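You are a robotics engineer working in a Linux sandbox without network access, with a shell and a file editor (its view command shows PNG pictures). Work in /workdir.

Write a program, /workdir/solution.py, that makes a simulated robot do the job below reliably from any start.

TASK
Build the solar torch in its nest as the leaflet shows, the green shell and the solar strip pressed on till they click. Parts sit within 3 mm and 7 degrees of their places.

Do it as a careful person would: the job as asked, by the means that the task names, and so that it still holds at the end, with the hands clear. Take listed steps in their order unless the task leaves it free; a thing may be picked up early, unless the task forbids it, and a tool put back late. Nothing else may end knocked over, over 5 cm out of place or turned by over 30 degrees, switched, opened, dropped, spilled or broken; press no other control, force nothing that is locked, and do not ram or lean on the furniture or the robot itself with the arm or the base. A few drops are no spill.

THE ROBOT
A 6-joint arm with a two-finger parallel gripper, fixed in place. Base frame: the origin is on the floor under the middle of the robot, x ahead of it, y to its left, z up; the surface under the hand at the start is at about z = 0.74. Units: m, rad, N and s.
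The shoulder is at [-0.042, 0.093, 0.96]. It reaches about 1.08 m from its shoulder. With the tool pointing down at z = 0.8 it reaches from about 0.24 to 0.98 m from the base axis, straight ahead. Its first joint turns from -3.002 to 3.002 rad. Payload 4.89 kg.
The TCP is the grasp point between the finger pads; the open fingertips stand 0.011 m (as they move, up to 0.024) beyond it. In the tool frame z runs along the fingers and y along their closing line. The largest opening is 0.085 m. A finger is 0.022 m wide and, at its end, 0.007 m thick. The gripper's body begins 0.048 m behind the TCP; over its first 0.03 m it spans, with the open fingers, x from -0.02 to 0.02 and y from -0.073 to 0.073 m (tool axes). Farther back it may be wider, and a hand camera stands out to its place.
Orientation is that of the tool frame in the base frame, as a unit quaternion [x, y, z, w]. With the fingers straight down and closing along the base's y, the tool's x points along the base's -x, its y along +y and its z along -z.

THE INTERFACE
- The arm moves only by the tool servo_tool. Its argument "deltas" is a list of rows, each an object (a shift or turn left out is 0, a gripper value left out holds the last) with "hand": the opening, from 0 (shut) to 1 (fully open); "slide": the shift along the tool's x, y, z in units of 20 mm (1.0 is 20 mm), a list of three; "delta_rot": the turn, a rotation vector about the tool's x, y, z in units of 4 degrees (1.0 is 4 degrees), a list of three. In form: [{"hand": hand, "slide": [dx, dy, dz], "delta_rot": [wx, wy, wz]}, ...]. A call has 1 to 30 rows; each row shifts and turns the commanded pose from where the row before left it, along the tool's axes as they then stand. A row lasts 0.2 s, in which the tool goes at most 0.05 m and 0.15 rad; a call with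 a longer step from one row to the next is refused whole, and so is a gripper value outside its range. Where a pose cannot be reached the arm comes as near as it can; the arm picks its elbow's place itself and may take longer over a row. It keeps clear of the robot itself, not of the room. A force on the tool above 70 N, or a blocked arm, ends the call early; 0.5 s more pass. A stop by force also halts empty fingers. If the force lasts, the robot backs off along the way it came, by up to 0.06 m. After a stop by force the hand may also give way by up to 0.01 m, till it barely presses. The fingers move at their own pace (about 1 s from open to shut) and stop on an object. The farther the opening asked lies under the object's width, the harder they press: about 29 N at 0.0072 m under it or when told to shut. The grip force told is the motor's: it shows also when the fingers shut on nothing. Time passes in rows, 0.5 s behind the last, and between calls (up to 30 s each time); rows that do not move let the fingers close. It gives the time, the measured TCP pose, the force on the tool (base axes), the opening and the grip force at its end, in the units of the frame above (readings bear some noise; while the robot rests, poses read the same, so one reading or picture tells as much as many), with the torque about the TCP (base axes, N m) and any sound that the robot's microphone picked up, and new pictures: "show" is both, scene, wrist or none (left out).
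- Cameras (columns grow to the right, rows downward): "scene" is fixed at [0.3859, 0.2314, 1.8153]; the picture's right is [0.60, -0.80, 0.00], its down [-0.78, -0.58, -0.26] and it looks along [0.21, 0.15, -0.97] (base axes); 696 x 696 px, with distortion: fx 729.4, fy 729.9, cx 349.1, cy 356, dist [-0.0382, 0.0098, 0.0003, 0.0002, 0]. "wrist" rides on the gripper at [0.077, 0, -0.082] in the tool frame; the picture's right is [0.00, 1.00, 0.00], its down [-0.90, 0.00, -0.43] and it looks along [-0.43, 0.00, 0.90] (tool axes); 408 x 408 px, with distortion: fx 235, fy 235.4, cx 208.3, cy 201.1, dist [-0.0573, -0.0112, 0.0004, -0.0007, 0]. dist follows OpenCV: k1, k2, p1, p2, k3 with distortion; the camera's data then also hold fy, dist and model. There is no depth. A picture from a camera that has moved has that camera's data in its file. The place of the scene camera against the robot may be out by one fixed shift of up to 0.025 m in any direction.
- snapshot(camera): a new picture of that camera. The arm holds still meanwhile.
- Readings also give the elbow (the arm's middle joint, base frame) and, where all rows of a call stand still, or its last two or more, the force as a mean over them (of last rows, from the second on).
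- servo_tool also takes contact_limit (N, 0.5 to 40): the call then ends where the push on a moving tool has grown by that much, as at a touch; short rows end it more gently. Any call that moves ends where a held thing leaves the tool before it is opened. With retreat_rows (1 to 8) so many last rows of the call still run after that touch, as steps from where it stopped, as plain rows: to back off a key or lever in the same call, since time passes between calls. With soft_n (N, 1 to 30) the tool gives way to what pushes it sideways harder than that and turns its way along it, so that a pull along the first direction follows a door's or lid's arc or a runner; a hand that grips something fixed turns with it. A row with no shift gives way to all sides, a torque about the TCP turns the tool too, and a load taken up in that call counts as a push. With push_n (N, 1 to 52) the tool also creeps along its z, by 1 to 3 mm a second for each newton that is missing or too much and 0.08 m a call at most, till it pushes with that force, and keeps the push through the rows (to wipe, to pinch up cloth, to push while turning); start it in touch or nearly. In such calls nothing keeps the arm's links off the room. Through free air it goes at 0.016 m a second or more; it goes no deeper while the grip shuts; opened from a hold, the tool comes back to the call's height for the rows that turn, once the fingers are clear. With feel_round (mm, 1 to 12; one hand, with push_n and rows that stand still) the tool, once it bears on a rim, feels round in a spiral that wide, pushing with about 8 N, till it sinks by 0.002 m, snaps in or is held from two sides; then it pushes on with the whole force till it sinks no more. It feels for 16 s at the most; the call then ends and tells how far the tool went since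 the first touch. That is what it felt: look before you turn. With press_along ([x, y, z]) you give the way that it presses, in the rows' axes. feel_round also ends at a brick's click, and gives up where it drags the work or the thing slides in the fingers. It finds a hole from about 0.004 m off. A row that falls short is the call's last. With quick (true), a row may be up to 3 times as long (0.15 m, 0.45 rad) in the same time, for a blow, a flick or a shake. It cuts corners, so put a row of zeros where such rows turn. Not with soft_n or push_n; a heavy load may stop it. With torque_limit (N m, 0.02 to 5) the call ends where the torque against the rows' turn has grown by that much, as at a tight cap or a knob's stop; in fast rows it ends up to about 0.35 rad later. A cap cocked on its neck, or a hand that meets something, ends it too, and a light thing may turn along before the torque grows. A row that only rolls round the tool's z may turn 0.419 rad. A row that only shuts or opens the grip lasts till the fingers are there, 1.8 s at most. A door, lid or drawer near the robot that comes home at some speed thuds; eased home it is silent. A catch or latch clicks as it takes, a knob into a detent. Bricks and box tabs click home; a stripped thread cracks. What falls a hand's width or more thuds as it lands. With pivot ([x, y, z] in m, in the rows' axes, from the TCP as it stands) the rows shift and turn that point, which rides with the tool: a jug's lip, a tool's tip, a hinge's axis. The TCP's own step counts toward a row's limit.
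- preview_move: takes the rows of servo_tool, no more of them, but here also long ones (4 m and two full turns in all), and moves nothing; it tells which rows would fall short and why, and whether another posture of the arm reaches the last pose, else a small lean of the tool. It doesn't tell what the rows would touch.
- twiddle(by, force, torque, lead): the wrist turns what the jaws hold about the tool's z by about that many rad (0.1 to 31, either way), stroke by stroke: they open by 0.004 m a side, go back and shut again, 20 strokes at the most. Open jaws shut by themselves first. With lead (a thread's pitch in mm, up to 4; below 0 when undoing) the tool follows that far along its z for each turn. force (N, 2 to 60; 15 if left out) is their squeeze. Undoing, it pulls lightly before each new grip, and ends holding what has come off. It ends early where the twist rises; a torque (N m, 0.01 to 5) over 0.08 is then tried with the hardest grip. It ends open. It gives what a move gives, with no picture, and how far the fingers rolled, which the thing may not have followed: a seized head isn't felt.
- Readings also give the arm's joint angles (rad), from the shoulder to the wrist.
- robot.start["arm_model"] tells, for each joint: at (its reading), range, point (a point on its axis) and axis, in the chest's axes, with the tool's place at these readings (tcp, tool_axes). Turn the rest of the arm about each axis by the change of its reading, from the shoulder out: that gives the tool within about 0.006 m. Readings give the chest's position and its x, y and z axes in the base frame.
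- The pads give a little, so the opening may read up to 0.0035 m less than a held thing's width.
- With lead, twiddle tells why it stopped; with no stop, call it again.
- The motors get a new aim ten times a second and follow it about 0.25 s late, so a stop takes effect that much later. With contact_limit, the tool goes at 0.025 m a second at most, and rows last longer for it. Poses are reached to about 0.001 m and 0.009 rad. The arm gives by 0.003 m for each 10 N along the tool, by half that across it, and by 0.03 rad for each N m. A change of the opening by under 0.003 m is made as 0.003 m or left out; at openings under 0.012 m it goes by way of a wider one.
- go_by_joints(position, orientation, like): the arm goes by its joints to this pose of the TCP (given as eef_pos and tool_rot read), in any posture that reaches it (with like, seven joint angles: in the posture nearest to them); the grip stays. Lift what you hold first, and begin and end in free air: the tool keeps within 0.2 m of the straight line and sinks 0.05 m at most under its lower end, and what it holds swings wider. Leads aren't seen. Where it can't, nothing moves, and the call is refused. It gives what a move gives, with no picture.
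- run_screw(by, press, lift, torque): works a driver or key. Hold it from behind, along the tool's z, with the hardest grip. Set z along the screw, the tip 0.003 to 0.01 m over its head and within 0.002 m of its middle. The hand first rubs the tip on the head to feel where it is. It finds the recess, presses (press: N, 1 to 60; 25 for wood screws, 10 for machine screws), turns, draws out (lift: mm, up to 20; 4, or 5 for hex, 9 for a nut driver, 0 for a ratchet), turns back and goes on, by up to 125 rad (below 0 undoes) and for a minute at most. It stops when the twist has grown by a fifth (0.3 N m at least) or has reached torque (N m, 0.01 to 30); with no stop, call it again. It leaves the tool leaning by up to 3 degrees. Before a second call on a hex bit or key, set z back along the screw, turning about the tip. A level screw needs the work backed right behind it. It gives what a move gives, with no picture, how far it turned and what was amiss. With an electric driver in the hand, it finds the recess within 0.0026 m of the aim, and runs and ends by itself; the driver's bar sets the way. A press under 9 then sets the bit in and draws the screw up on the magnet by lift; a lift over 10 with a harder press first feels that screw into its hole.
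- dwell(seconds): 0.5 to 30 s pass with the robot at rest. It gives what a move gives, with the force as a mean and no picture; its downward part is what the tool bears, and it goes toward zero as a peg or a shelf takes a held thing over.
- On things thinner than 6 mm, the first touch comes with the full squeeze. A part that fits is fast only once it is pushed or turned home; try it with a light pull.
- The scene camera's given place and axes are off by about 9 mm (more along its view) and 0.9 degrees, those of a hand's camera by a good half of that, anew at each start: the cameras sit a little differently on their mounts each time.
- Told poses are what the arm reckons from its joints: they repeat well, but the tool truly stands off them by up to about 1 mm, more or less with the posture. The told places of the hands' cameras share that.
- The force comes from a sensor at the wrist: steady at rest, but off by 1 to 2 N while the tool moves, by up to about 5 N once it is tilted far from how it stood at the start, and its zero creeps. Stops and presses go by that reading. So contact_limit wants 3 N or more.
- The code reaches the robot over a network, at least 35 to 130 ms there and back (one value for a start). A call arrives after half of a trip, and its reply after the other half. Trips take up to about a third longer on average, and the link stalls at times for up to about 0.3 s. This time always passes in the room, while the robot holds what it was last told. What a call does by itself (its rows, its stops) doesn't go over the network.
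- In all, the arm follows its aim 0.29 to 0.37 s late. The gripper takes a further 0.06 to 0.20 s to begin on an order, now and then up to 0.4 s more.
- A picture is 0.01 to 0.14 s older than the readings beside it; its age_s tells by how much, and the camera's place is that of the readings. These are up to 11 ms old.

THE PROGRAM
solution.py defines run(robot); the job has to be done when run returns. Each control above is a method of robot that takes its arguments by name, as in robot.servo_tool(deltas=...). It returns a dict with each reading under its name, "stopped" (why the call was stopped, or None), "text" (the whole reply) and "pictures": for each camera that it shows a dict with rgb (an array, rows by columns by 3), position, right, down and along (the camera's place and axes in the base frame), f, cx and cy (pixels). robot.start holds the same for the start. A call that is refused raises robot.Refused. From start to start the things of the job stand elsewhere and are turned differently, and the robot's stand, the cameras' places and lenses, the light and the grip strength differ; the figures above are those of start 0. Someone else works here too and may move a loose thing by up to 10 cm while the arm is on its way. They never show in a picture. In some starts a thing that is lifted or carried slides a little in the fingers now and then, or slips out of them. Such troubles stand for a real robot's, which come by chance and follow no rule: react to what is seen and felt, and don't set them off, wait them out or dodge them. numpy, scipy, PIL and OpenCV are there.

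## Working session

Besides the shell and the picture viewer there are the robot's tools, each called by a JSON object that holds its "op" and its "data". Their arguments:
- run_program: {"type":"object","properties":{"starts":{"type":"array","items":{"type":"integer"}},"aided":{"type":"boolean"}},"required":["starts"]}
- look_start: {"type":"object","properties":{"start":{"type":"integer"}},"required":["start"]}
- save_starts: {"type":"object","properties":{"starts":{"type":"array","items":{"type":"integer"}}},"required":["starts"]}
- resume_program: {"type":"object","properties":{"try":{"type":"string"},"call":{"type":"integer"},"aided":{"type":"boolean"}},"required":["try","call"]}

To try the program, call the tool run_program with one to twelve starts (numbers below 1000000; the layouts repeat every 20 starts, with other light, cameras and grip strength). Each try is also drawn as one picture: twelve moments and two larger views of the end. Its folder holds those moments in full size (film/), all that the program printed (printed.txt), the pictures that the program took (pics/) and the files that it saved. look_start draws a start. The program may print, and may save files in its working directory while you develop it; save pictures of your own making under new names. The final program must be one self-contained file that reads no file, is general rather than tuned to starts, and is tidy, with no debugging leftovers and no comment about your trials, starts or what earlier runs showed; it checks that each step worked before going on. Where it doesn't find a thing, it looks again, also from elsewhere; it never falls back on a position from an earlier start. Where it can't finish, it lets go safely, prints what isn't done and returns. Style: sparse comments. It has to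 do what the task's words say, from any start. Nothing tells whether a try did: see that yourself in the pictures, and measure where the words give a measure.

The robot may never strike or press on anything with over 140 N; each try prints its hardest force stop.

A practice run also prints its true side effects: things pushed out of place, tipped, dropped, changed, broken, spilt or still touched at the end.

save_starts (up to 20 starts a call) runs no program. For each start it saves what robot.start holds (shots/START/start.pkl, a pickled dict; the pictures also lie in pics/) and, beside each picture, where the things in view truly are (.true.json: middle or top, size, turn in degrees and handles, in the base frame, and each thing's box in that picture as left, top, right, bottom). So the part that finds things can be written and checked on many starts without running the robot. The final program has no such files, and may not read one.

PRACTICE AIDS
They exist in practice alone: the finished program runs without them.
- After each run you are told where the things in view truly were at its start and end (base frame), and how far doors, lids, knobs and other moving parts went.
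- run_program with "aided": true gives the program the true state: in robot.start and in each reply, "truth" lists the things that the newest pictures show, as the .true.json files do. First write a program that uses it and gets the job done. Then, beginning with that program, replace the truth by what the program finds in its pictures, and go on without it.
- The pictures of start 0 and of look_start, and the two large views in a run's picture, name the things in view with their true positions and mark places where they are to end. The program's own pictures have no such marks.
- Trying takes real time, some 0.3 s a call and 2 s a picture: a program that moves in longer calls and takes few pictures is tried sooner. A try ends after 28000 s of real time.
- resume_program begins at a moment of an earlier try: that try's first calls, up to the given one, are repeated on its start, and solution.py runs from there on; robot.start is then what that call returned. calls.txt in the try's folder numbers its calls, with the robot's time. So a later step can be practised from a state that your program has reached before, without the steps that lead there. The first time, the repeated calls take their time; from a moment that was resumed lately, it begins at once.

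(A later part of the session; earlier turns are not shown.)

```bash
cd /workdir; cat src/a_geometry.py src/b_shapes.py src/c_things.py
```

```text
"""Builds the solar torch in its nest.

Everything is found by matching shape models to pictures of the wrist camera, which is calibrated
on the fingers and the nest first. Poses are 4 x 4 matrices in metres; shapes are given in mm.
"""
from dataclasses import dataclass, field
from functools import lru_cache
from itertools import product

import cv2
import numpy as np
from scipy.spatial import ConvexHull
from scipy.spatial.transform import Rotation

MM = 0.001
DEG = np.pi / 180
X, Y, Z = np.eye(3)


# ---------------------------------------------------------------- poses

def frame(shift=(0, 0, 0), turn=(0, 0, 0)):
    pose = np.eye(4)
    pose[:3, :3] = cv2.Rodrigues(np.array(turn, float))[0]
    pose[:3, 3] = shift
    return pose


def flat(position, yaw):
    return frame(position, yaw * Z)


def from_axes(position, y, z):
    pose = frame(position)
    pose[:3, :3] = np.array([np.cross(y, z), y, z]).T
    return pose


def inv(pose):
    out = np.eye(4)
    out[:3, :3] = pose[:3, :3].T
    out[:3, 3] = -pose[:3, :3].T @ pose[:3, 3]
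    return out


def apply(pose, points):
    return np.asarray(points) @ pose[:3, :3].T + pose[:3, 3]


def moved(pose, shift=(0, 0, 0), turn=(0, 0, 0)):
    """The pose shifted, and turned about its own origin, along the base's axes."""
    out = frame(pose[:3, 3] + shift, turn)
    out[:3, :3] = out[:3, :3] @ pose[:3, :3]
    return out


def turn_of(pose):
    return Rotation.from_matrix(pose[:3, :3]).as_rotvec()


def yaw_of(pose):
    return np.arctan2(pose[1, 0], pose[0, 0])


def apart(a, b):
    """Distance and angle between two poses."""
    return np.linalg.norm(a[:3, 3] - b[:3, 3]), np.linalg.norm(turn_of(inv(a) @ b))


def unit(v):
    return v / (np.linalg.norm(v, axis=-1, keepdims=True) + 1e-12)


# ---------------------------------------------------------------- shapes

TABLE, DARK, PALE, RED, YELLOW, GREEN, BOARD, WOOD, NAVY, GLASS, PAPER, ANY = range(12)
PLAIN, HOLLOW, BLANK = range(3)


class Model:
    """Convex solids as (points, colour, kind) and lines as (points, normal of their surface).

    A hollow solid shows only its round outline and hides none of the lines; a blank one shows no edges.
    """

    def __init__(self, solids, lines=()):
        points, ends, normals, planes, owners, self.solids = [], [], [], [], [], []
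        count = 0
        for corners, colour, kind in solids:
            corners = np.array(corners, float) * MM
            hull = ConvexHull(corners)
            faces = hull.equations
            planes.append(faces[np.unique(faces.round(5), axis=0, return_index=True)[1]])
            self.solids.append(slice(count, count + len(corners)))
            for i, k in product(range(len(faces)), range(3)):
                j = hull.neighbors[i, k]
                pair = faces[[i, j], :3]
                cut = kind == HOLLOW and max(np.abs(pair[:, 0]).max(), pair[:, 2].max()) > 0.9999
                if i < j and pair[0] @ pair[1] < 0.9999 and kind != BLANK and not cut:
                    ends.append(np.delete(hull.simplices[i], k) + count)
                    normals.append(pair)
                    owners.append(kind)
            points.append(corners)
            count += len(corners)
        for path, normal in lines:
            for i in range(count, count + len(path) - 1):
                ends.append((i, i + 1))
                normals.append((normal, normal))
                owners.append(PLAIN)
            points.append(np.array(path, float) * MM)
            count += len(path)
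        self.points = np.vstack(points)
        self.ends = np.array(ends, int).reshape(-1, 2)
        self.normals = np.array(normals, float).reshape(-1, 2, 3)
        bend = (self.normals[:, 0] * self.normals[:, 1]).sum(1)
        self.outer = np.array(owners) == HOLLOW
        self.sharp = ((bend < 0.6) | (bend > 0.99995)) & ~self.outer
        self.colours = np.array([colour for _, colour, _ in solids])
        self.hollow = np.array([kind == HOLLOW for _, _, kind in solids])
        self.planes = np.vstack(planes)
        self.first = np.cumsum([0] + [len(p) for p in planes[:-1]])
        self.low, self.high = self.points.min(0), self.points.max(0)
        self.middle = (self.low + self.high) / 2
        self.radius = np.linalg.norm(self.points - self.middle, axis=1).max()

    def cast(self, eye, points, grow=-0.12 * MM):
        """At which share of the way from the eye to each point each solid is entered; inf if never."""
        height = self.planes[:, :3] @ eye + self.planes[:, 3] - grow
        rate = (points - eye) @ self.planes[:, :3].T
        rate[np.abs(rate) < 1e-12] = 1e-12
        share = -height / rate
        enter = np.maximum.reduceat(np.where(rate < 0, share, -np.inf), self.first, axis=1)
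        leave = np.minimum.reduceat(np.where(rate > 0, share, np.inf), self.first, axis=1)
        return np.where((enter < leave) & (leave > 0), enter, np.inf)

    def hits(self, pose, eye, points, grow=0.0):
        """The first such share and the colour met there, with the model at a pose."""
        eye, points = apply(inv(pose), eye), apply(inv(pose), points)
        near = np.linalg.norm(np.cross(unit(points - eye), self.middle - eye), axis=1) < self.radius + abs(grow)
        share, colour = np.full(len(points), np.inf), np.zeros(len(points), int)
        for chunk in np.array_split(np.flatnonzero(near), near.sum() // 4000 + 1):
            shares = self.cast(eye, points[chunk], grow)
            share[chunk], colour[chunk] = shares.min(1), self.colours[shares.argmin(1)]
        return share, colour

    def distance(self, points, far=0.03):
        """The least signed distance of the points from the model, or a little less."""
        points = points[((points > self.low - far) & (points < self.high + far)).all(1)]
        if len(points) == 0:
            return far
        heights = points @ self.planes[:, :3].T + self.planes[:, 3]
        return min(np.maximum.reduceat(heights, self.first, axis=1).min(), far)

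    def outline(self, eye, step):
        """Points on the edges seen from the eye, step radians apart, and the edges' directions."""
        a, b = self.points[self.ends[:, 0]], self.points[self.ends[:, 1]]
        facing = (self.normals * unit(eye - (a + b) / 2)[:, None]).sum(2)
        seen = (facing[:, 0] * facing[:, 1] < 0) | (self.sharp & (facing.max(1) > 0.05))
        steps = np.linalg.norm(unit(a - eye) - unit(b - eye), axis=1) / step
        counts = np.where(seen & (steps > 0.4), np.ceil(steps), 0).astype(int)
        edge = np.repeat(np.arange(len(counts)), counts)
        share = (np.arange(len(edge)) - np.repeat(np.cumsum(counts) - counts, counts) + 0.5) / counts[edge]
        points = a[edge] + (b - a)[edge] * share[:, None]
        free = ~((self.cast(eye, points) < 1) & (self.outer[edge, None] | ~self.hollow)).any(1)
        return points[free], unit(b - a)[edge[free]]

    @lru_cache(None)
    def skin(self, step):
        """Points along all the edges."""
        a, b = self.points[self.ends[:, 0]], self.points[self.ends[:, 1]]
        points = np.vstack([np.linspace(p, q, int(np.linalg.norm(q - p) / step) + 2) for p, q in zip(a, b)])
        return points[np.unique(np.floor(points / step * 2), axis=0, return_index=True)[1]]


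def box(x0, x1, y0, y1, z0, z1):
    return list(product((x0, x1), (y0, y1), (z0, z1)))


def prism(axis, outline, a, b):
    return [np.insert(np.array(p, float), axis, t) for p in outline for t in (a, b)]


def turned(*profile, sides=24):
    """A round body about x, from (x, radius) pairs."""
    return [(x, r * np.cos(a), r * np.sin(a)) for x, r in profile for a in np.arange(sides) * 2 * np.pi / sides]


def arch(side, power, *profile):
    """Half a body above (side 1) or below z = 0, from (x, half width, height) sections."""
    angles = np.linspace(0, np.pi, 15)
    across = np.sign(np.cos(angles)) * np.abs(np.cos(angles)) ** (2 / power)
    up = np.abs(np.sin(angles).round(9)) ** (2 / power)
    return [(x, w * u, side * h * v) for x, w, h in profile for u, v in zip(across, up)]


def line(z, *path):
    return [(x, y, z) for x, y in path], Z


def loop(x0, x1, y0, y1, z):
    return line(z, (x0, y0), (x1, y0), (x1, y1), (x0, y1), (x0, y0))


def circle(x, y, z, radius):
    return line(z, *[(x + radius * np.cos(a), y + radius * np.sin(a)) for a in np.linspace(0, 2 * np.pi, 11)])


def shell(side, colour, kind):
    body = arch(side, 3.9, (-84, 17.2, 13.4), (-82.8, 19.8, 16), (-80, 21, 17.1), (50, 21, 17.1))
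    head = arch(side, 2, (34, 19, 14), (49, 25.2, 25), (55, 27, 27), (63, 28.1, 28.1), (73.8, 28.1, 28.1))
    bezel = arch(side, 2, (70, 26.1, 26.1), (84.2, 26.1, 26.1))
    return [(points, colour, kind) for points in (body, head, bezel)]


def lower_shell():
    rim = [(-84, 0), (-84, 17), (-82.8, 19.8), (-80, 21), (34, 21), (39, 21.7), (44, 23.1), (49, 25.1), (54, 26.7),
           (59, 27.7), (64, 28.1), (74, 28.1), (74.5, 26.2), (84.2, 26.2), (84.2, 20.6), (80.7, 20.6), (80.7, 23.7),
           (77, 23.7), (77, 20.5), (75, 20.5), (75, 23), (69.8, 23), (69.8, 25.5)]
    solids = shell(-1, YELLOW, HOLLOW)
    lines = [loop(22.5, 41, -8.3, 8.3, -4), loop(24.2, 39.4, -6.5, 6.5, -4), loop(43.2, 45.2, -12, 12, -2.6)]
    lines += [loop(x - 1, x + 1, y, 17, -2.9) for x, y in ((-56.9, -17), (-8.8, -17), (-2.8, -5), (16.2, -5))]
    for s in (1, -1):
        solids.append((box(-80, 34, s * 18.7, s * 20, -8, 0), YELLOW, BLANK))
        lines += [line(0, *[(x, s * y) for x, y in rim]), line(0, (-81, 0), (-81, s * 18.55), (34, s * 18.55)),
                  loop(46.8, 50.9, s * 8.4, s * 20.8, 0)]
        lines += [line(0, (x - 1.1, s * 18), (x - 1.1, s * 13.4), (x + 1.1, s * 13.4), (x + 1.1, s * 18))
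                  for x in (-69.8, -61.7, -47.8, -17.8)]
    return Model(solids, lines)


def upper_shell():
    pads = [(box(-11.5, 31.5, s * 19, s * 22, 2, 11), ANY, BLANK) for s in (1, -1)]
    rim = (box(-58, 35, -14.5, 14.5, 10, 18.2), GREEN, BLANK)
    return Model(shell(1, GREEN, PLAIN) + pads + [rim], [loop(-56.5, 33.7, -13.3, 13.3, 18.3)])


def nest():
    def post(inner, outer, top):
        return [(inner, 8), (outer, 8), (outer, top), (inner + 2.3 * np.sign(inner), top), (inner, top - 2.3)]

    solids = [box(-112, 112, -50, 50, 0, 8), box(60, 72, -12, 12, 8, 12.1)]
    solids += [prism(1, post(s * 85, s * 95, 31.5), -12, 12) for s in (1, -1)]
    for a, b in ((-74, -58), (2, 18)):
        solids += [box(a, b, -21.35, 21.35, 8, 23.3)] + [prism(0, post(s * 21.35, s * 33, 35.4), a, b) for s in (1, -1)]
    return Model([(points, PALE, PLAIN) for points in solids])


def rack():
    shown = [box(-125, 125, -35, 35, 0, 7.8)] + [box(-90 + s * 1.3, -90 + s * 7.6, -20, 20, 7.8, 16.5) for s in (1, -1)]
    shown += [box(x - 3, x + 3, -20, 20, 7.8, 18) for x in (39.5, 103)]
    cradle = [box(-40, -34, -13, 13, 7.8, 23), box(-18, -10, -18, 18, 7.8, 12)]
    return Model([(points, WOOD, PLAIN) for points in shown] + [(points, WOOD, BLANK) for points in cradle])


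def pin_block():
    solids = [(box(-7, 7, -13, 13, 0, 20.8), PALE, PLAIN), (box(-15, -7, -10.4, 10.4, 0, 1.7), PALE, PLAIN)]
    solids += [(box(-14.5, -7, s * 5.4, s * 7.2, 4.9, 11.1), ANY, PLAIN) for s in (1, -1)]
    return Model(solids, [loop(-0.9, 4.05, s * 4.8, s * 7.8, 20.9) for s in (1, -1)])


def battery():
    solids = [(box(-22.2, 12.2, -12.9, 12.9, 0, 22), DARK, BLANK), (box(12.2, 22.2, -12.9, 12.9, 0, 21.5), DARK, BLANK),
              (box(12.2, 22.2, -12.9, 12.9, 21.5, 22), RED, BLANK), (box(-22.2, 22.2, -12.9, 12.9, 0, 22), ANY, PLAIN)]
    return Model(solids, [line(22, (12.2, -12.9), (12.2, 12.9))])


def circuit_board():
    outline = [(u * (7.8 - dx), 0.85 + v * (5 - dy)) for u, v in product((1, -1), repeat=2) for dx, dy in ((1.2, 0), (0, 1.2))]
    solids = [(box(-13.5, 13.5, -13, 13, 0, 1.7), BOARD, PLAIN), (prism(2, outline, 1.7, 13.6), RED, PLAIN),
              (box(-3, 3, -10.6, -8.4, 1.7, 3), WOOD, PLAIN)]
    solids += [(box(x - 1.7, x + 1.7, 8.2, 10.8, 1.7, 3), DARK, BLANK) for x in (-9, -3, 3, 9)]
    return Model(solids, [circle(s * 9.55, -9.1, 1.7, 2.1) for s in (1, -1)])


def switch():
    solids = [(box(-6.9, 6.9, -5.95, 5.95, 0, 12.9), ANY, PLAIN), (box(-6.9, 6.9, -5.95, 5.95, 12.9, 19.5), DARK, PLAIN)]
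    return Model(solids, [loop(x - 0.6, x + 0.6, -1.3, 1.3, 21.2) for x in (-4.4, 0, 4.4)])


def lamp_cup():
    pieces = [turned((-14, 8), (-7.4, 8), sides=16), turned((-7.4, 8.3), (2.1, 15.6), (11.5, 20.5)), turned((11.5, 22.6), (14, 22.6))]
    return Model([(points, GLASS, PLAIN) for points in pieces])


def leaflet():
    return Model([(prism(0, [(0, 0), (149, 265), (193, 0)], -210, 210), PAPER, PLAIN)])


def corner(left, back):
    return Model([(box(left - 900, left, -900, 900, 0, 900), ANY, BLANK), (box(-900, 900, back, back + 900, 0, 900), ANY, BLANK)])


def tip(gap):
    """How far the fingertips stand beyond the TCP."""
    return np.interp(gap / MM, [0, 9, 17, 30, 42, 51, 68.5, 85.3], [24.1, 24.5, 24.4, 23.5, 22.3, 20.9, 17, 11]) * MM


def pad(gap, side):
    end, inner = tip(gap) / MM, gap / MM / 2
    outline = [(s * x, end - z) for s in (1, -1) for x, z in ((8, 0), (11, 3), (11, 37.5))]
    return prism(1, outline, side * inner, side * (inner + 6.65))


def finger_pads(gap):
    end, inner = tip(gap) / MM, gap / MM / 2
    solids, lines = [], []
    for s in (1, -1):
        solids += [(pad(gap, s), DARK, PLAIN), (box(-13, 13, s * (inner + 6.7), s * 75, -60, end - 6), DARK, BLANK)]
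        lines.append(([(11, s * (inner + 1.5), end - z) for z in (3, 37.5)], X))
    return Model(solids, lines)


@lru_cache(None)
def gripper(gap_mm):
    """The fingers and the palm, in the tool's frame."""
    end, inner = tip(gap_mm * MM) / MM, gap_mm / 2
    solids = [box(-20, 20, -73, 73, -78, -48), box(-36, 36, -36, 36, -78, -66)]
    for s in (1, -1):
        back = [(8, 3, 7, end - 5), (10, 3, 12, end - 13), (12, 3, 15, end - 38)]
        link = [(15, inner + 4, inner + 21, end - 35), (20, 0.45 * inner + 2, 64 + 0.2 * inner, -50)]
        solids += [pad(gap_mm * MM, s),
                   [p for x, a, b, z in back for p in box(-x, x, s * (inner + a), s * (inner + b), z, z)],
                   [p for x, a, b, z in link for p in box(-x, x, s * a, s * b, z, z)]]
    return Model([(points, DARK, PLAIN) for points in solids])


@lru_cache(None)
def hand_points(gap_mm):
    """Points on the gripper, its camera and the wrist."""
    bulk = [box(30, 97, -24, 24, -120, -68), box(-62, 40, -40, 40, -160, -95), box(-55, 55, -55, 55, -300, -160)]
    pads = Model([(pad(gap_mm * MM, s), DARK, PLAIN) for s in (1, -1)])
    return np.vstack([pads.skin(3 * MM), gripper(gap_mm).skin(9 * MM), Model([(p, DARK, PLAIN) for p in bulk]).skin(0.025)])


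# ---------------------------------------------------------------- things

@dataclass(eq=False)
class Thing:
    """Lengths in mm.

    ups: the directions that can point up when it lies on a top, the usual one first.
    seat: its place in the torch; lead: how far above that it first meets its neighbours;
    floor: how low the fingertips may go there.
    grips: (x, y, height of the fingertips, turn, width) from above, the best first.
    holds: (middle, closing axis, width) for taking it from any side.
    symmetry: HALF if a half turn about z changes nothing, ROUND if no turn about x does.
    """

    name: str
    model: Model
    ups: tuple = (Z,)
    seat: tuple = None
    lead: float = 0.0
    floor: float = 0.0
    grips: tuple = ()
    holds: tuple = ()
    symmetry: int = 0
    pose: np.ndarray = None
    refuted: list = field(default_factory=list)

    @property
    def middle(self):
        return apply(self.pose, self.model.middle)

    @property
    def foot(self):
        """The point of the top that bears it, under its middle."""
        return np.r_[self.middle[:2], apply(self.pose, self.model.points)[:, 2].min()]

    def resting(self, up, yaw, point):
        """Its pose with that direction up and its middle over a point of the top that bears it."""
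        up = unit(np.array(up, float))
        pose = frame(turn=yaw * Z) @ inv(from_axes((0, 0, 0), unit(np.cross(up, X if abs(up[0]) < 0.8 else -Z)), up))
        pose[:3, 3] = point - apply(pose, self.model.middle) * (1, 1, 0) - (self.model.points @ up).min() * Z
        return pose

    def looks_like(self, pose, all_round=False):
        """The poses that can't be told from this one; of a round thing that lies, those with y level."""
        if self.symmetry == HALF:
            return [pose, pose @ frame(turn=np.pi * Z)]
        if self.symmetry != ROUND:
            return [pose]
        axis = pose[:3, 0]
        sides = [flat(Z, yaw * DEG)[:3, 1] for yaw in range(0, 360, 30)] if abs(axis[2]) > 0.95 else [np.cross(Z, axis)]
        poses = [from_axes(pose[:3, 3], unit(y - axis * (axis @ y)), unit(np.cross(axis, y))) for y in sides]
        return poses + [p @ frame(turn=np.pi * X) for p in poses if all_round]

    def like(self, pose, wanted):
        """Of the poses that look the same, the one nearest to the wanted one."""
        if self.symmetry == ROUND:
            axis = pose[:3, 0] * (-1 if self.model.high[0] < 3 * MM and pose[:3, 0] @ wanted[:3, 0] < 0 else 1)
            y = unit(wanted[:3, 1] - axis * (axis @ wanted[:3, 1]) + np.cross(wanted[:3, 2], axis))
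            return from_axes(pose[:3, 3], y, np.cross(axis, y))
        if self.symmetry == HALF and pose[:3, 0] @ wanted[:3, 0] < 0:
            return pose @ frame(turn=np.pi * Z)
        return pose


HALF, ROUND = 1, 2
PARTING = 39.9 * MM
RACK_PLACES = {"lamp cup": (-27, 0, 30.7), "lens": (-90, 0, 30.5), "solar strip": (75, 0, 18)}


def make_parts():
    """The parts in the leaflet's order."""
    return [
        Thing("lower shell", lower_shell(), [(0.077, 0, 1), -Z], (0, 0, 0), 14, -25,
              [(x, 0, z, 0, 42) for z in (-14, -9) for x in (-12, -22, -34, -44)],
              [((x, 0, -6), Y, 42) for x in (0, 20, -25, -55)]),
        Thing("pin block", pin_block(), [Z, -X, Y, -Y, -Z, (1, 0, 0.8)], (-65.5, 0, -13), 13, 0.7,
              [(0, 0, z, 0, 26) for z in (10.5, 14, 16.5)],
              [((0, 0, 10.5), Y, 26), ((0, 0, 16), X, 14), ((0, 0, 10.4), Z, 21)]),
        Thing("battery", battery(), [Z, Y, -Y, -Z, X, -X], (-32.85, 0, -13), 13, 0.7,
              [(x, 0, z, 0, 26) for z in (10.5, 14, 17) for x in (0, -9, 9)],
              [((0, 0, 11), Y, 26), ((0, 0, 11), X, 45), ((0, 0, 11), Z, 22)]),
        Thing("circuit board", circuit_board(), [Z, -Z, (0, 1, -0.65), (0, -1, -0.55), (1, 0, -0.5), (-1, 0, -0.5)],
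              (6.7, 0, -2.9), 5.5, 0.8, [(0, 0.85, z, 0, 10) for z in (5, 8)],
              [((0, 0.85, 9), Y, 10), ((0, 0.85, 9), X, 15.6), ((0, 0, 1), Y, 26), ((0, 0, 1), X, 27), ((0, 0.85, 6.8), Z, 13.6)]),
        Thing("switch", switch(), [Z, Y, X, -Z], (31.8, 0, -13), 10, 0.7,
              [(0, 0, z, 0, 12) for z in (13, 15.5)],
              [((0, 0, 10), Y, 12), ((0, 0, 10), X, 14), ((0, 0, 10), Z, 20)], HALF),
        Thing("lamp cup", lamp_cup(), [(0.57, 0, 1), -X, X], (60.2, 0, -0.4), 11, 0.5,
              [(12.7, 0, z, 0, 45) for z in (-1, 2.5)],
              [((12.7, 0, 0), Y, 45), ((-10.7, 0, 0), Y, 16)], ROUND),
        Thing("lens", Model([(turned((-1.1, 22.4), (1.1, 22.4)), GLASS, PLAIN)]), [X], (78.85, 0, -1.2), 11, 23,
              [(0, 0, z, 90, 2.3) for z in (15.5,)], [((0, 0, 0), Y, 45)], ROUND),
        Thing("green shell", upper_shell(), [Z, (-0.077, 0, -1)], (0, 0, 0), 7, -4,
              [(x, 0, z, 0, 42) for z in (1.5, 5) for x in (-10, 8, -26, -42)],
              [((x, 0, 6), Y, 42) for x in (0, 20, -25, -55)]),
        Thing("solar strip", Model([(box(-43.7, 43.7, -12.4, 12.4, 0, 2.8), NAVY, PLAIN)]), [Z], (-11.4, 0, 16.3), 6, 19.3,
              [(x, 0, z, 0, 25) for z in (-1, 0.5) for x in (0, -10, 10)],
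              [((x, 0, 1.4), Y, 25) for x in (0, -15, 15)], HALF),
    ]
```

```bash
cd /workdir; cat src/d_vision.py
```

```text
# ---------------------------------------------------------------- vision

# Mean and spread of each colour: log brightness against the table's, red - green, yellow - blue.
PALETTE = np.array([
    [(0.0, -0.22, -0.29), (0.5, 0.06, 0.075)],
    [(-0.7, 0.0, -0.02), (0.36, 0.07, 0.09)],
    [(0.3, 0.03, 0.05), (0.36, 0.055, 0.075)],
    [(-0.25, 0.8, 0.5), (0.45, 0.3, 0.19)],
    [(-0.2, 0.28, 1.08), (0.5, 0.13, 0.27)],
    [(-0.15, -1.25, 0.75), (0.4, 0.35, 0.24)],
    [(-0.6, -0.46, 0.13), (0.4, 0.19, 0.13)],
    [(0.1, 0.24, 0.41), (0.4, 0.07, 0.1)],
    [(-1.15, -0.05, -0.33), (0.3, 0.1, 0.27)],
    [(0.25, -0.02, -0.01), (0.25, 0.1, 0.14)],
    [(0.1, 0.05, 0.3), (0.6, 0.15, 0.3)],
], np.float32)


class View:
    """A picture of the wrist camera, with the hand's pose and opening."""

    def __init__(self, picture, tool, gap, mount):
        self.tool, self.gap, self.mount = tool, gap, mount
        rgb = np.asarray(picture["rgb"], np.float32)
        self.size = np.array(rgb.shape[1::-1])
        self.focal = np.array([picture["f"], picture.get("fy", picture["f"])])
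        self.centre = np.array([picture["cx"], picture["cy"]])
        self.dist = np.array(picture.get("dist", np.zeros(5)), float)
        mix = np.array([[1 / 3, 1 / 3, 1 / 3], [1, -1, 0], [0.5, 0.5, -1]], np.float32)
        self.image = rgb @ mix.T * np.float32([1, 0.7, 0.8])
        tones = cv2.GaussianBlur(rgb, (0, 0), 0.7) @ mix.T
        level = tones[..., :1] + 10
        tones = np.dstack([np.log(level), tones[..., 1:] / level])
        table = (np.abs(tones[..., 1:] - PALETTE[TABLE, 0, 1:]) < 0.11).all(2)
        if table.sum() > 500:
            usual = np.median(tones[table], axis=0)
            tones -= usual - PALETTE[TABLE, 0]
            share = cv2.blur(np.float32(table), (121, 121))
            tones[..., 0] -= 0.7 * cv2.blur(tones[..., 0] * table, (121, 121)) / (share + 0.05)
        else:
            tones[..., 0] -= np.median(tones[..., 0])
        self.tones = tones

    @property
    def pose(self):
        return self.tool @ self.mount

    @property
    def eye(self):
        return self.pose[:3, 3]

    def project(self, points):
        """Pixels of points in the camera's frame."""
        x, y = (points[:, :2] / np.maximum(points[:, 2:], 1e-4)).T
        k1, k2, p1, p2, k3 = self.dist
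        r = np.minimum(x * x + y * y, 2.2)
        gain = 1 + r * (k1 + r * (k2 + r * k3))
        return self.centre + self.focal * np.stack([x * gain + 2 * p1 * x * y + p2 * (r + 2 * x * x),
                                                    y * gain + p1 * (r + 2 * y * y) + 2 * p2 * x * y], 1)

    def inside(self, pixels):
        return ((pixels > 3) & (pixels < self.size - 4)).all(1)

    def masked(self, points, margin):
        """Which points are behind the gripper."""
        return gripper(round(self.gap / MM)).hits(self.tool, self.eye, points, margin)[0] < 1

    def sees(self, point):
        return self.inside(self.project(apply(inv(self.pose), [point])))[0] and not self.masked([point], 3 * MM)[0]


def camera_pose(picture):
    return from_axes(picture["position"], unit(np.array(picture["down"])), unit(np.array(picture["along"])))


def sample(image, pixels):
    pixels = np.asarray(pixels, np.float32)
    return cv2.remap(image, pixels[..., 0], pixels[..., 1], cv2.INTER_CUBIC, borderMode=cv2.BORDER_REPLICATE)


class Edges:
    """A model's visible edges, each point paired with an edge of the picture within reach (pixels)."""

    SPACING = 2.0

    def __init__(self, view, model, seen, reach, hidden):
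        self.view = view
        points, directions = model.outline(inv(seen)[:3, 3], self.SPACING / view.focal[0])
        local = apply(seen, points)
        pixels = view.project(local)
        keep = view.inside(pixels) & (local[:, 2] > 0.02) & ~hidden(apply(view.pose, local))
        self.points, pixels = points[keep], pixels[keep]
        along = unit(view.project(apply(seen, self.points + 1e-4 * directions[keep])) - pixels)
        self.normals = along @ np.array([[0, 1], [-1, 0]])
        self.targets, self.weights, self.clear = pixels, np.zeros(len(pixels)), np.zeros(len(pixels))
        if len(pixels) == 0:
            return
        across = np.abs(self.normals @ pixels.T - (self.normals * pixels).sum(1, keepdims=True))
        beside = np.abs(along @ pixels.T - (along * pixels).sum(1, keepdims=True)) < 0.6 * self.SPACING
        self.clear = np.interp(np.where(beside & (across > 0.35), across, 99).min(1), [1.6, 3.2], [0.1, 1])
        steps = np.arange(-np.ceil(reach) - 1.5, np.ceil(reach) + 1.6, 0.5)
        path = pixels[:, None] + self.normals[:, None] * steps[:, None]
        profile = sum(sample(view.image, path + along[:, None] * t) for t in (-0.9, 0, 0.9)) / 3
        slope = np.linalg.norm(profile[:, 3:] - profile[:, :-3], axis=2) / 1.5
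        where, inner = (steps[3:] + steps[:-3]) / 2, slope[:, 1:-1]
        peaks = (inner >= slope[:, :-2]) & (inner > slope[:, 2:])
        worth = peaks * np.sqrt(inner) * np.exp(-0.5 * (where[1:-1] / (0.7 * reach)) ** 2)
        best, rows = worth.argmax(1) + 1, np.arange(len(pixels))
        left, top, right = (slope[rows, best + i] for i in (-1, 0, 1))
        offset = where[best] + 0.25 * np.clip((left - right) / np.minimum(left - 2 * top + right, -1e-6), -1, 1)
        self.targets = pixels + self.normals * offset[:, None]
        self.weights = self.clear * (worth.max(1) > 0) * np.interp(top, [2.5, 6, 14], [0, 0.6, 1])

    def errors(self, seen):
        return ((self.view.project(apply(seen, self.points)) - self.targets) * self.normals).sum(1)


def solve(terms, spread, reaches):
    """The unknowns that lay the models on the pictures' edges, and the share of edges that then match.

    A term is (view, model, its pose in the camera's frame as a function of the unknowns, test for hidden points).
    """
    spread = np.array(spread, float)
    x = np.zeros(len(spread))
    for reach in reaches:
        matches = [(Edges(view, model, seen(x), reach, hidden), seen) for view, model, seen, hidden in terms]
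        for _ in range(2):
            hessian, gradient = np.diag(spread ** -2), x / spread ** 2
            for edges, seen in matches:
                error = edges.errors(seen(x))
                slopes = np.array([edges.errors(seen(x + step)) - error for step in 1e-6 * np.eye(len(x))]) / 1e-6
                weight = edges.weights / (1 + (error / (0.35 * reach)) ** 2) ** 2
                hessian, gradient = hessian + slopes * weight @ slopes.T, gradient + slopes @ (weight * error)
            x = x - np.linalg.solve(hessian, gradient)
    matched = sum(edges.weights @ np.exp(-0.5 * (edges.errors(seen(x)) / 0.6) ** 2) for edges, seen in matches)
    return x, matched / (sum(edges.clear.sum() for edges, _ in matches) + 5)


def best(found):
    return max(found, key=lambda item: item[0], default=(-1, None))


def nothing(points):
    return np.zeros(len(points), bool)


def hidden_by(view, others):
    def hidden(points):
        out = view.masked(points, 0.7 * MM)
        for other in others:
            out |= other.model.hits(other.pose, view.eye, points, -2 * MM * other.model.hollow.any())[0] < 0.995
        return out

    return hidden


def fit(model, views, pose, others, shift, turn, reaches=(4, 3, 2, 1.5), axes=np.eye(3)):
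    """Refines a pose by edges; shift (mm) and turn (degrees) tell how far off it may be along the axes."""
    centre = frame(model.middle)

    def placed(x):
        return moved(pose @ centre, axes @ x[:3], axes @ x[3:]) @ inv(centre)

    terms = [(v, model, lambda x, back=inv(v.pose): back @ placed(x), hidden_by(v, others)) for v in views]
    x, quality = solve(terms, np.r_[np.multiply(shift, MM), np.multiply(turn, DEG)], reaches)
    return placed(x), quality


class Plan:
    """Pictures laid on a level plane, with the evidence for each colour against what is known to be there."""

    def __init__(self, views, centre, half, step, others):
        self.eye, self.centre, self.step = views[0].eye, np.array(centre, float), step
        self.half = int(np.ceil(half / step))
        side = np.arange(-self.half, self.half + 1) * step
        shape = (len(side), len(side))
        self.points = (self.centre + side[None, :, None] * X + side[:, None, None] * Y).reshape(-1, 3)
        sums = np.zeros((len(self.points), ANY + 2), np.float32)
        for view in views:
            pixels = view.project(apply(inv(view.pose), self.points))
            cells = np.flatnonzero(view.inside(pixels))
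            cells = cells[~view.masked(self.points[cells], 1.5 * MM)]
            depth, behind = np.full(len(cells), np.inf), np.full(len(cells), TABLE)
            for other in others:
                share, colour = other.model.hits(other.pose, view.eye, self.points[cells], 0.5 * step)
                share = np.maximum(share, 1.001 * other.model.hollow.any())
                behind, depth = np.where(share < depth, colour, behind), np.minimum(share, depth)
            free = (depth > 1) & (behind != ANY)
            tones = sample(view.tones, pixels.reshape(*shape, 2)).reshape(-1, 1, 3)[cells[free]]
            likeness = np.exp(-0.4 * (((tones - PALETTE[:, 0]) / PALETTE[:, 1]) ** 2).sum(2))
            known = likeness[np.arange(len(tones)), behind[free]][:, None]
            floor = np.maximum(known, 0.06)
            sums[cells[free]] += np.c_[(likeness - floor) / (likeness + floor), np.clip(1 - known / 0.12, 0, 1), np.ones(len(tones))]
        means = (sums / np.maximum(sums[:, -1:], 1)).reshape(*shape, -1)
        self.evidence, self.stray = means[..., :ANY], means[..., ANY]
        self.bare = (means[..., -1] > 0) & (self.stray < 0.1)

    def point(self, column, row):
        return self.centre + np.array([column - self.half, row - self.half, 0]) * self.step

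    def own(self, model):
        return self.evidence[..., np.setdiff1d(model.colours, ANY)].max(2).clip(0)

    def paint(self, model, pose, half):
        """The model's colours on the middle of the plane, and -1 beside it."""
        points = apply(pose, model.points)
        rays = points - self.eye
        spots = self.eye + rays * ((self.centre[2] - self.eye[2]) / np.minimum(rays[:, 2:], -0.02))
        spots = np.int32(((spots - self.centre)[:, :2] / self.step + half) * 16)
        canvas = np.full((2 * half + 1,) * 2, -1, np.int16)
        order = [-np.linalg.norm(rays[solid].mean(0)) if model.colours[i] != ANY else -9 for i, solid in enumerate(model.solids)]
        order[0] = min(order[0], -8) if model.colours[0] == BOARD and pose[2, 2] > 0.5 else order[0]
        for i in np.argsort(order):
            cv2.fillConvexPoly(canvas, cv2.convexHull(spots[model.solids[i]]), int(model.colours[i]), cv2.LINE_8, 4)
        return canvas

    def scores(self, model, pose, half, odd):
        """How well the model explains the plane at each shift, less what is odd round it; and its area."""
        canvas = self.paint(model, pose, half)
        body = np.uint8(canvas >= 0)
        ring = np.float32(cv2.dilate(body, np.ones((7, 7))) > cv2.dilate(body, np.ones((3, 3))))
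        total = -cv2.matchTemplate(odd, ring, cv2.TM_CCORR)
        for colour in np.setdiff1d(model.colours, ANY):
            total += cv2.matchTemplate(np.ascontiguousarray(self.evidence[..., colour]), np.float32(canvas == colour), cv2.TM_CCORR)
        return total, ((canvas >= 0) & (canvas != ANY)).sum()


def match_colours(thing, views, poses, reach, others, cells=16):
    """Slides each pose about by up to reach; gives (gain in m2, share of the thing that matches, pose), best first."""
    model = thing.model
    step, half = model.radius / cells, int(1.5 * cells) + 3
    centre = np.mean([apply(pose, model.middle) for pose in poses], axis=0)
    plans = [Plan([view], centre, reach + half * step, step, others) for view in views]
    odds = [0.6 * plan.own(model) + 0.4 * plan.stray for plan in plans]
    found = []
    for pose in poses:
        total, area = (sum(a) for a in zip(*(plan.scores(model, pose, half, odd) for plan, odd in zip(plans, odds))))
        row, column = np.unravel_index(total.argmax(), total.shape)
        shift = plans[0].point(column + half, row + half) - centre
        found.append((total.max() * step ** 2, total.max() / (area + 1), moved(pose, shift)))
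    return sorted(found, key=lambda item: -item[0])


def blobs(thing, plan):
    """The likeliest places for a thing on a plane."""
    own, size = plan.own(thing.model), thing.model.radius / plan.step
    bump = cv2.GaussianBlur(own, (0, 0), 0.4 * size) - 0.8 * cv2.GaussianBlur(np.maximum(own, plan.stray), (0, 0), size)
    rows, columns = np.nonzero((bump == cv2.dilate(bump, np.ones((int(size) + 2,) * 2))) & (bump > 0.03))
    return [plan.point(columns[i], rows[i]) for i in np.argsort(-bump[rows, columns])]


def find_mount(view):
    """The camera's pose on the hand, roughly, from the fingers in one picture."""
    pads, seen = finger_pads(view.gap), inv(view.mount)
    edges = Edges(view, pads, seen, 1, nothing)
    grey = cv2.GaussianBlur(np.log(view.image[..., 0] + 10), (0, 0), 1.5)
    slope = np.dstack([cv2.Sobel(grey, -1, 1, 0), cv2.Sobel(grey, -1, 0, 1)])

    def contrast(shift):
        pixels = view.project(apply(seen, edges.points) - shift).round().astype(int).clip(0, view.size - 1)
        return np.sqrt(np.abs((slope[pixels[:, 1], pixels[:, 0]] * edges.normals).sum(1))).mean()

    side, deep = np.arange(-19.5, 20, 1.5) * MM, np.arange(-27, 28, 3) * MM
    rough = view.mount @ frame(max(np.array(list(product(side, side, deep))), key=contrast))
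    term = (view, pads, lambda x: inv(rough @ frame(x[:3], x[3:])), nothing)
    x, _ = solve([term], [0.005] * 3 + [0.004] * 3, (4, 3, 2, 1.5))
    return rough @ frame(x[:3], x[3:])


def calibrate(thing, views):
    """The camera's pose on the hand and the thing's pose, from the fingers and from views all round the thing."""
    mount = views[0].mount

    def camera(x):
        return mount @ frame(x[:3], x[3:6])

    def placed(x):
        return moved(thing.pose, x[6:9], x[9:])

    terms = [(v, thing.model, lambda x, v=v: inv(v.tool @ camera(x)) @ placed(x), hidden_by(v, [])) for v in views]
    terms.append((views[0], finger_pads(views[0].gap), lambda x: inv(camera(x)), nothing))
    x, quality = solve(terms, [0.004] * 3 + [0.015] * 3 + [0.005] * 3 + [0.0005, 0.0005, 0.02], (9, 7, 5, 4, 3, 2, 1.5))
    return camera(x), placed(x), quality


def nearest(views, point):
    return sorted(views, key=lambda v: np.linalg.norm(v.eye - point) + (not v.sees(point + 0.01 * Z)))[:3]


def slide(thing, views, pose, others):
    """The best match of colours with a small turn and shift."""
    radius, centre = thing.model.radius, frame(thing.model.middle)
    poses = [moved(pose @ centre, turn=yaw * DEG * Z) @ inv(centre) for yaw in range(-6, 7, 2)]
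    return match_colours(thing, views, poses, min(0.4 * radius, 0.02 + 0.1 * radius), others, 22 if radius < 0.04 else 44)[0]


def refine(thing, views, pose, others):
    """Fits a resting thing's place and heading, by colours and then by edges; gives (merit, pose)."""
    _, share, pose = slide(thing, views, pose, others)
    side = thing.model.radius / MM / 20 + 1.5
    pose, quality = fit(thing.model, views, pose, others, (side, side, 0.5), (0.5, 0.5, 8), (6, 4, 3, 2, 1.5))
    return quality * np.interp(share, [0, 0.15], [0.3, 1]) + share, pose, quality, share


def distinct(thing, matches, count):
    """The first poses of the matches that differ clearly."""
    kept = []
    for _, _, pose in matches:
        gaps = (apart(thing.like(pose, other), other) for other in kept)
        if len(kept) < count and all(turn > 35 * DEG or shift > 0.5 * thing.model.radius for shift, turn in gaps):
            kept.append(pose)
    return kept


def search(thing, views, point, reach, others, ups, tries=2):
    """Poses of the thing resting near the point, with their merits, the best first."""
    poses = [thing.resting(up, yaw * DEG, point) for up in ups for yaw in range(0, 360, 10)]
    kept = distinct(thing, match_colours(thing, views, poses, reach, others), tries)
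    return sorted((refine(thing, views, pose, others) for pose in kept), key=lambda item: -item[0])


def cover(thing, views, pose, others):
    """The share of the thing's outline in which its colours show."""
    step, shown = thing.model.radius / 22, [[0]]
    for view in views:
        plan = Plan([view], apply(pose, thing.model.middle), 36 * step, step, others)
        canvas = plan.paint(thing.model, pose, plan.half)
        rows, columns = np.nonzero((canvas >= 0) & (canvas != ANY))
        shown.append(plan.evidence[rows, columns, canvas[rows, columns]].clip(0))
    return np.concatenate(shown).mean()


def polish(thing, views, pose, others, resting=False):
    """Fits close pictures, also from all round the pose, since edges can pair up wrongly; gives (merit, pose)."""
    def attempt(start):
        shift, turn = ((1.5, 1.5, 0.5), (0.5, 0.5, 3)) if resting else ((1.5, 1.5, 1.5), (3, 3, 3))
        return fit(thing.model, views, start, others, shift, turn, (3, 2.5, 2, 1.5))[::-1]

    found = attempt(pose)
    axes = flat(Z, yaw_of(pose))[:3, :3].T[:2 if resting else 3]
    for _ in range(3):
        better = best(attempt(moved(found[1], step * MM * axis)) for axis in axes for step in (2.2, -2.2))
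        if better[0] < found[0] + 0.02:
            break
        found = better
    quality, pose = found
    share = cover(thing, views, pose, others)
    return quality * np.interp(share, [0.03, 0.15], [0, 1]) + 0.2 * share, pose, quality, share


def rummage(thing, views, point, reach, others):
    """Poses of the thing lying anyhow on others, over a point of the bench's top."""
    count = np.arange(0.5, 50)
    height, around = 1 - count / 25, count * 2.39996
    ups = np.c_[np.sqrt(1 - height ** 2)[:, None] * np.c_[np.cos(around), np.sin(around)], height]
    if thing.symmetry == ROUND:
        ups = [(np.sin(pitch * DEG), 0, np.cos(pitch * DEG)) for pitch in range(-84, 90, 14)]
    elif thing.model.radius > 0.04:
        ups = [(x, y, z) for x, y, z in product((0, 0.25, -0.25), (0, 0.5, -0.5), (1, -1))]
    turns = [thing.resting(up, yaw * DEG, point) for up in ups for yaw in range(0, 360, 20 if thing.model.radius < 0.04 else 8)]
    matches = []
    for height in np.arange(0.01, 0.07, 0.008):
        poses = [moved(pose, point + height * Z - apply(pose, thing.model.middle)) for pose in turns]
        poses = [pose for pose in poses if apply(pose, thing.model.points)[:, 2].min() > point[2] - 0.006]
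        matches += match_colours(thing, views, poses, reach, others, 11)[:40] if poses else []
    found = []
    for pose in distinct(thing, sorted(matches, key=lambda item: -item[0]), 12):
        found.append(fit(thing.model, views, pose, others, (3, 3, 4), (12, 12, 12), (7, 6, 5, 4, 3, 2, 1.5))[::-1])
    return [polish(thing, views, pose, others) for _, pose in sorted(found, key=lambda item: -item[0])[:4]]
```

```bash
cd /workdir; cat src/e_arm.py src/f_bench.py
```

```text
# ---------------------------------------------------------------- arm

SHOULDER = np.array([0.06, 0.0, 0.96])
DOWN = frame(turn=np.pi * Y)
OPEN = 0.085


def raised(pose, height):
    return moved(pose, height * Z)


def bearing(point):
    return np.arctan2(point[1] - SHOULDER[1], point[0] - SHOULDER[0])


def pointing(position, heading, tilt=0.0):
    """The tool looking down and along the heading; a tilt swings the fingers back under the camera."""
    return flat(position, heading) @ DOWN @ frame(turn=tilt * Y)


def wrist(position, axis):
    """For a tool along axis: the fifth joint's axis, and the middles of the three wrist joints."""
    last = position - 0.242 * axis
    x, y, _ = last - SHOULDER
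    swing = np.arctan2(y, x) - np.arcsin(min(0.1333 / np.hypot(x, y), 1))
    across = np.array([-np.sin(swing), np.cos(swing), 0])
    ahead = unit(np.cross(axis, across))
    return ahead, np.array([last - 0.0997 * ahead - 0.1333 * across, last - 0.0997 * ahead, last])


def roll_of(pose):
    ahead = wrist(pose[:3, 3], pose[:3, 2])[0]
    return np.arctan2(pose[:3, 1] @ ahead, -pose[:3, 0] @ ahead)


def reachable(pose):
    return 0.25 < np.linalg.norm(wrist(pose[:3, 3], pose[:3, 2])[1][0] - SHOULDER) < 0.802 and abs(roll_of(pose)) < 2.98


def arm_points(pose, gap):
    ball = 0.075 * unit(np.array(list(product((-1, 0, 1), repeat=3)), float))
    joints = wrist(pose[:3, 3], pose[:3, 2])[1]
    return np.vstack([apply(pose, hand_points(round(gap / MM))), (joints[:, None] + ball).reshape(-1, 3)])


def between(start, end, share):
    """A pose on the straight way, rolled so that the last joint stays in its range."""
    position = start[:3, 3] + share * (end[:3, 3] - start[:3, 3])
    axis = unit(start[:3, 2] + share * (end[:3, 2] - start[:3, 2]))
    roll = roll_of(start) + share * (roll_of(end) - roll_of(start))
    ahead = wrist(position, axis)[0]
    return from_axes(position, np.sin(roll) * ahead + np.cos(roll) * np.cross(ahead, axis), axis)


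def way(start, goals, step):
    """Poses through the goals, each within one row of the one before."""
    poses = []
    for goal in goals:
        shift, turn = apart(start, goal)
        count = int(max(shift / step, max(turn, abs(roll_of(goal) - roll_of(start))) / 0.11)) + 1
        poses += [between(start, goal, (i + 1) / count) for i in range(count)]
        start = goal
    return poses


class Arm:
    """Absolute moves on top of the relative rows; a Kalman filter follows the commanded pose."""

    NOISE = np.diag([0.0004 ** 2] * 3 + [0.003 ** 2] * 3)

    def __init__(self, robot):
        self.robot, self.sounds = robot, []
        self.read(robot.start)
        self.aim, self.doubt = self.pose, self.NOISE
        self.mount = inv(self.pose) @ camera_pose(robot.start["pictures"]["wrist"])

    def read(self, reply):
        self.reply = reply
        self.pose = frame(reply["eef_pos"], Rotation.from_quat(reply["tool_rot"]).as_rotvec())
        self.gap = reply["finger_gap"]
        self.sounds += [str(reply["heard"])] if reply.get("heard") else []

    def view(self):
        return View(self.reply["pictures"]["wrist"], self.pose, self.gap, self.mount)

    def follow(self, start, touching):
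        """Updates the commanded pose from the reading after a call."""
        error = np.r_[self.pose[:3, 3] - self.aim[:3, 3], turn_of(self.pose @ inv(self.aim))]
        lever = np.eye(6)
        lever[:3, 3:] = np.cross(np.eye(3), self.aim[:3, 3] - start[:3, 3]).T
        self.doubt = lever @ self.doubt @ lever.T + 0.01 * self.NOISE
        spread = np.linalg.inv(self.doubt + self.NOISE)
        if self.reply["stopped"] or (error @ spread @ error > 30 and not touching):
            self.aim, self.doubt = self.pose, 4 * self.NOISE
        elif not touching:
            gain = self.doubt @ spread
            self.doubt = self.doubt - gain @ self.doubt
            self.aim = moved(self.aim, *np.split(gain @ error, 2))

    def go(self, *goals, gap=None, step=0.04, rest=0, show=False, touching=False, **options):
        """Moves through the goals; False if the move was stopped."""
        poses = way(self.aim, goals, step) + [goals[-1] if goals else self.aim] * rest
        while poses:
            start, rows = self.aim, []
            for pose in poses[:30]:
                delta = inv(self.aim) @ pose
                rows.append({"slide": (delta[:3, 3] / 0.02).tolist(), "delta_rot": (turn_of(delta) / (4 * DEG)).tolist()})
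                self.aim = pose
            if gap is not None:
                rows[0]["hand"] = float(np.clip(gap / OPEN, 0, 1))
            poses = poses[30:]
            self.read(self.robot.servo_tool(deltas=rows, show="wrist" if show and not poses else "none", **options))
            self.follow(start, touching)
            if self.reply["stopped"]:
                return False
        return True

    def hand(self, gap):
        self.read(self.robot.servo_tool(deltas=[{"hand": float(np.clip(gap / OPEN, 0, 1))}]))


# ---------------------------------------------------------------- finding things and moving among them

class Trouble(Exception):
    """Something went amiss that another attempt may mend."""


class Bench:
    """Knows where the things are and keeps the arm clear of them."""

    HIGH = 0.33  # over the top, above everything that stands on it
    LOOSE = 0.033  # height of the tallest loose part

    def __init__(self, robot):
        self.arm = Arm(robot)
        self.scene = robot.start["pictures"]["scene"]
        self.parts = make_parts()
        self.nest, self.rack, self.leaflet = Thing("nest", nest()), Thing("rack", rack()), Thing("leaflet", leaflet())
        self.walls = Thing("walls", None)
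        self.top, self.bounds = 0.74, None
        self.held = self.in_hand = None
        self.surveys = 0

    def others(self, *but):
        things = [self.nest, self.rack, self.leaflet, self.walls, *self.parts]
        return [thing for thing in things if thing.pose is not None and thing not in but]

    def clearance(self, tool, gap, things, floor=0.0):
        """The least distance of the arm and its load from the things, and from a floor over the top."""
        points = arm_points(tool, gap)
        if self.held:
            points = np.vstack([points, apply(tool @ self.in_hand, self.held.model.skin(6 * MM))])
        return min([points[:, 2].min() - self.top - floor] + [t.model.distance(apply(inv(t.pose), points)) for t in things])

    def free(self, tool, gap):
        return reachable(tool) and self.clearance(tool, gap, self.others(), self.LOOSE) > 0.01

    def move(self, *goals, **options):
        if not self.arm.go(*goals, **options):
            raise Trouble(self.arm.reply["stopped"])

    def travel(self, goal, gap=None, **options):
        """Goes up, across as low as is free, and down to the goal."""
        start, gaps = self.arm.aim, {self.arm.gap, self.arm.gap if gap is None else gap}
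        for height in np.arange(min(start[2, 3], goal[2, 3]), self.top + 0.4, 0.01):
            a, b = (raised(pose, max(height - pose[2, 3], 0)) for pose in (start, goal))
            if all(self.free(pose, g) for pose in [a, b] + way(a, [b], 0.02) for g in gaps):
                if gap is not None:
                    self.move(a)
                return self.move(a, a, b, b, goal, gap=gap, **options)
        raise Trouble("there is no free way")

    def picture(self, tool):
        self.travel(tool, None if self.arm.gap > 0.08 else OPEN, rest=1, show=True)
        return self.arm.view()

    def look(self, point, turn, distance=0.16, tilt=0):
        """A picture of the point, from as near to the given turn off its bearing and the tilt (degrees) as is free."""
        changes = product((0, 20, -20, 40, -40, 70, -70), (0, 15, -15, -30, -45), (0, 0.025, 0.05, 0.09, 0.14))
        for yaw, lean, extra in sorted(changes, key=lambda c: abs(c[0]) / 40 + abs(c[1]) / 20 + c[2] / 0.04):
            tool = pointing(point, bearing(point) + (turn + yaw) * DEG, (tilt + lean) * DEG)
            tool = tool @ frame(-apply(self.arm.mount, (distance + extra) * Z))
            if self.free(tool, OPEN):
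                return self.picture(tool)
        raise Trouble("there is no place to look from")

    def overlook(self, point, turn, tilt):
        """A picture from high up, with the wrist over the point."""
        centre = (*point[:2], self.top + self.HIGH + 0.242 * np.cos(tilt * DEG))
        tool = pointing(centre, bearing(point) + turn * DEG, tilt * DEG) @ frame(0.242 * Z)
        self.rise()
        return self.picture(tool)

    def rise(self):
        for height in np.arange(self.top + self.HIGH - self.arm.aim[2, 3], 0.01, -0.02):
            if reachable(raised(self.arm.aim, height)):
                return self.move(raised(self.arm.aim, height))

    def find_nest(self):
        """Looks from over the middle of what the scene camera shows of the bench."""
        scene = View(self.scene, frame(9 * Z), OPEN, frame(-9 * Z) @ camera_pose(self.scene))
        plan = Plan([scene], (*scene.eye[:2], self.top), 1.5, 0.02, [])
        middle = plan.points[plan.bare.ravel()].mean(0)
        found = []
        for tilt, turn in product((30, 10), (0, 90, -90, 150)):
            view = self.overlook(middle, turn, tilt)
            plan = Plan([view], (*view.eye[:2], self.top), 0.5, 0.006, [])
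            for point in blobs(self.nest, plan)[:4]:
                pose = search(self.nest, [view], point, 0.04, [], [Z], 1)[0][1]
                for way_round in (pose, pose @ frame(turn=np.pi * Z)):
                    found.append(fit(self.nest.model, [view], way_round, [], (5, 5, 1), (0.1, 0.1, 3))[::-1])
            quality, self.nest.pose = best(found)
            note("nest", quality)
            if quality > 0.74:
                return
        if quality < 0.55:
            raise Trouble("the nest was not found")

    def panorama(self):
        """Pictures of the whole bench, from other sides each time."""
        turns = np.arange(-150, 151, 60) + (0, 15, -15)[self.surveys % 3] * np.array([0, 1, 1, 1, 1, 0])
        self.surveys += 1
        return [self.overlook(self.nest.middle, turn, 35) for turn in turns[::1 if roll_of(self.arm.aim) > 0 else -1]]

    def find_furniture(self, views):
        """The bench's edges, the walls to its left and behind it, and the leaflet that stands behind the nest."""
        plan = Plan(views, self.nest.pose[:3, 3], 0.8, 0.008, [self.nest])
        _, labels, stats, _ = cv2.connectedComponentsWithStats(cv2.morphologyEx(np.uint8(plan.bare), cv2.MORPH_OPEN, np.ones((5, 5))))
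        points = apply(inv(self.nest.pose), plan.points[labels.ravel() == 1 + stats[1:, cv2.CC_STAT_AREA].argmax()])
        self.bounds = points.min(0)[:2], points.max(0)[:2]
        self.walls.model, self.walls.pose = corner(self.bounds[0][0] / MM, self.bounds[1][1] / MM), self.nest.pose
        found, others = [], self.others(self.leaflet)
        for x, y in product((-0.12, 0.12), (0.18, 0.28)):
            point = apply(self.nest.pose, (x, y, 0))
            near = nearest(views, point)
            poses = [self.leaflet.resting(Z, yaw_of(self.nest.pose) + yaw * DEG, point) for yaw in range(-36, 37, 6)]
            pose = match_colours(self.leaflet, near, poses, 0.15, others, 40)[0][2]
            found.append(refine(self.leaflet, near, refine(self.leaflet, near, pose, others)[1], others))
        self.leaflet.pose = best(found)[1]
        note("leaflet", [f[2:] for f in found], self.bounds)

    def calibrate(self):
        stations = [(135, 0, -0.06), (45, 20, 0.06), (-45, 0, 0.06), (-135, 20, -0.06)][::1 if roll_of(self.arm.aim) < 0 else -1]
        views = [self.look(apply(self.nest.pose, (x, 0, 0.015)), turn, 0.19, tilt) for turn, tilt, x in stations]
        # All views share this matrix, so the earlier ones are corrected too.
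        self.arm.mount[:], self.nest.pose, quality = calibrate(self.nest, views)
        self.top = self.nest.pose[2, 3]
        note("calibrated", quality, self.nest.pose[:3, 3], yaw_of(self.nest.pose) / DEG)
        if quality < 0.5:
            raise Trouble("the camera could not be calibrated")
        return views

    def on_bench(self, point):
        local = apply(inv(self.nest.pose), point)[:2]
        return (local > self.bounds[0]).all() and (local < self.bounds[1]).all()

    def find(self, things, views):
        """Places the things by their colours and shapes, the large ones first."""
        for thing in things:
            thing.pose = None
        for thing in sorted(things, key=lambda t: -t.model.radius):
            others, radius = self.others(), thing.model.radius
            plan = Plan(views, self.nest.pose[:3, 3] + 0.008 * Z, 0.72, max(radius / 12, 0.003), others)
            found = []
            for point in [p - 0.008 * Z for p in blobs(thing, plan) if self.on_bench(p)][:4]:
                merit, pose, *more = search(thing, nearest(views, point), point, 0.6 * radius + 0.005, others, thing.ups)[0]
                found.append((merit - 0.4 * sum(np.linalg.norm(point - p) < 0.02 for p in thing.refuted), pose, *more))
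                if found[-1][0] > 0.95:
                    break
            thing.pose = best(found)[1]
            note("find", thing, [f[2:] for f in found])

    def racked(self, part):
        return self.rack.pose @ frame(np.array(RACK_PLACES[part.name]) * MM)

    def survey(self):
        """Finds everything, and calibrates the camera on the way."""
        self.arm.mount = find_mount(self.arm.view())
        self.find_nest()
        views = self.panorama()
        self.find_furniture(views)
        views += self.calibrate()
        self.find([self.rack], views)
        if self.rack.pose is None:
            raise Trouble("the rack was not found")
        strip, shares = self.parts[-1], []
        for self.rack.pose in (self.rack.pose, self.rack.pose @ frame(turn=np.pi * Z)):
            near = nearest(views, self.rack.middle)
            shares.append((match_colours(strip, near, [self.racked(strip)], 0.015, self.others())[0][1], self.rack.pose))
        self.rack.pose = best(shares)[1]
        note("rack", [s[0] for s in shares])
        for part in self.parts:
            part.pose = self.racked(part) if part.name in RACK_PLACES else None
        self.find([part for part in self.parts if part.pose is None], views)
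```

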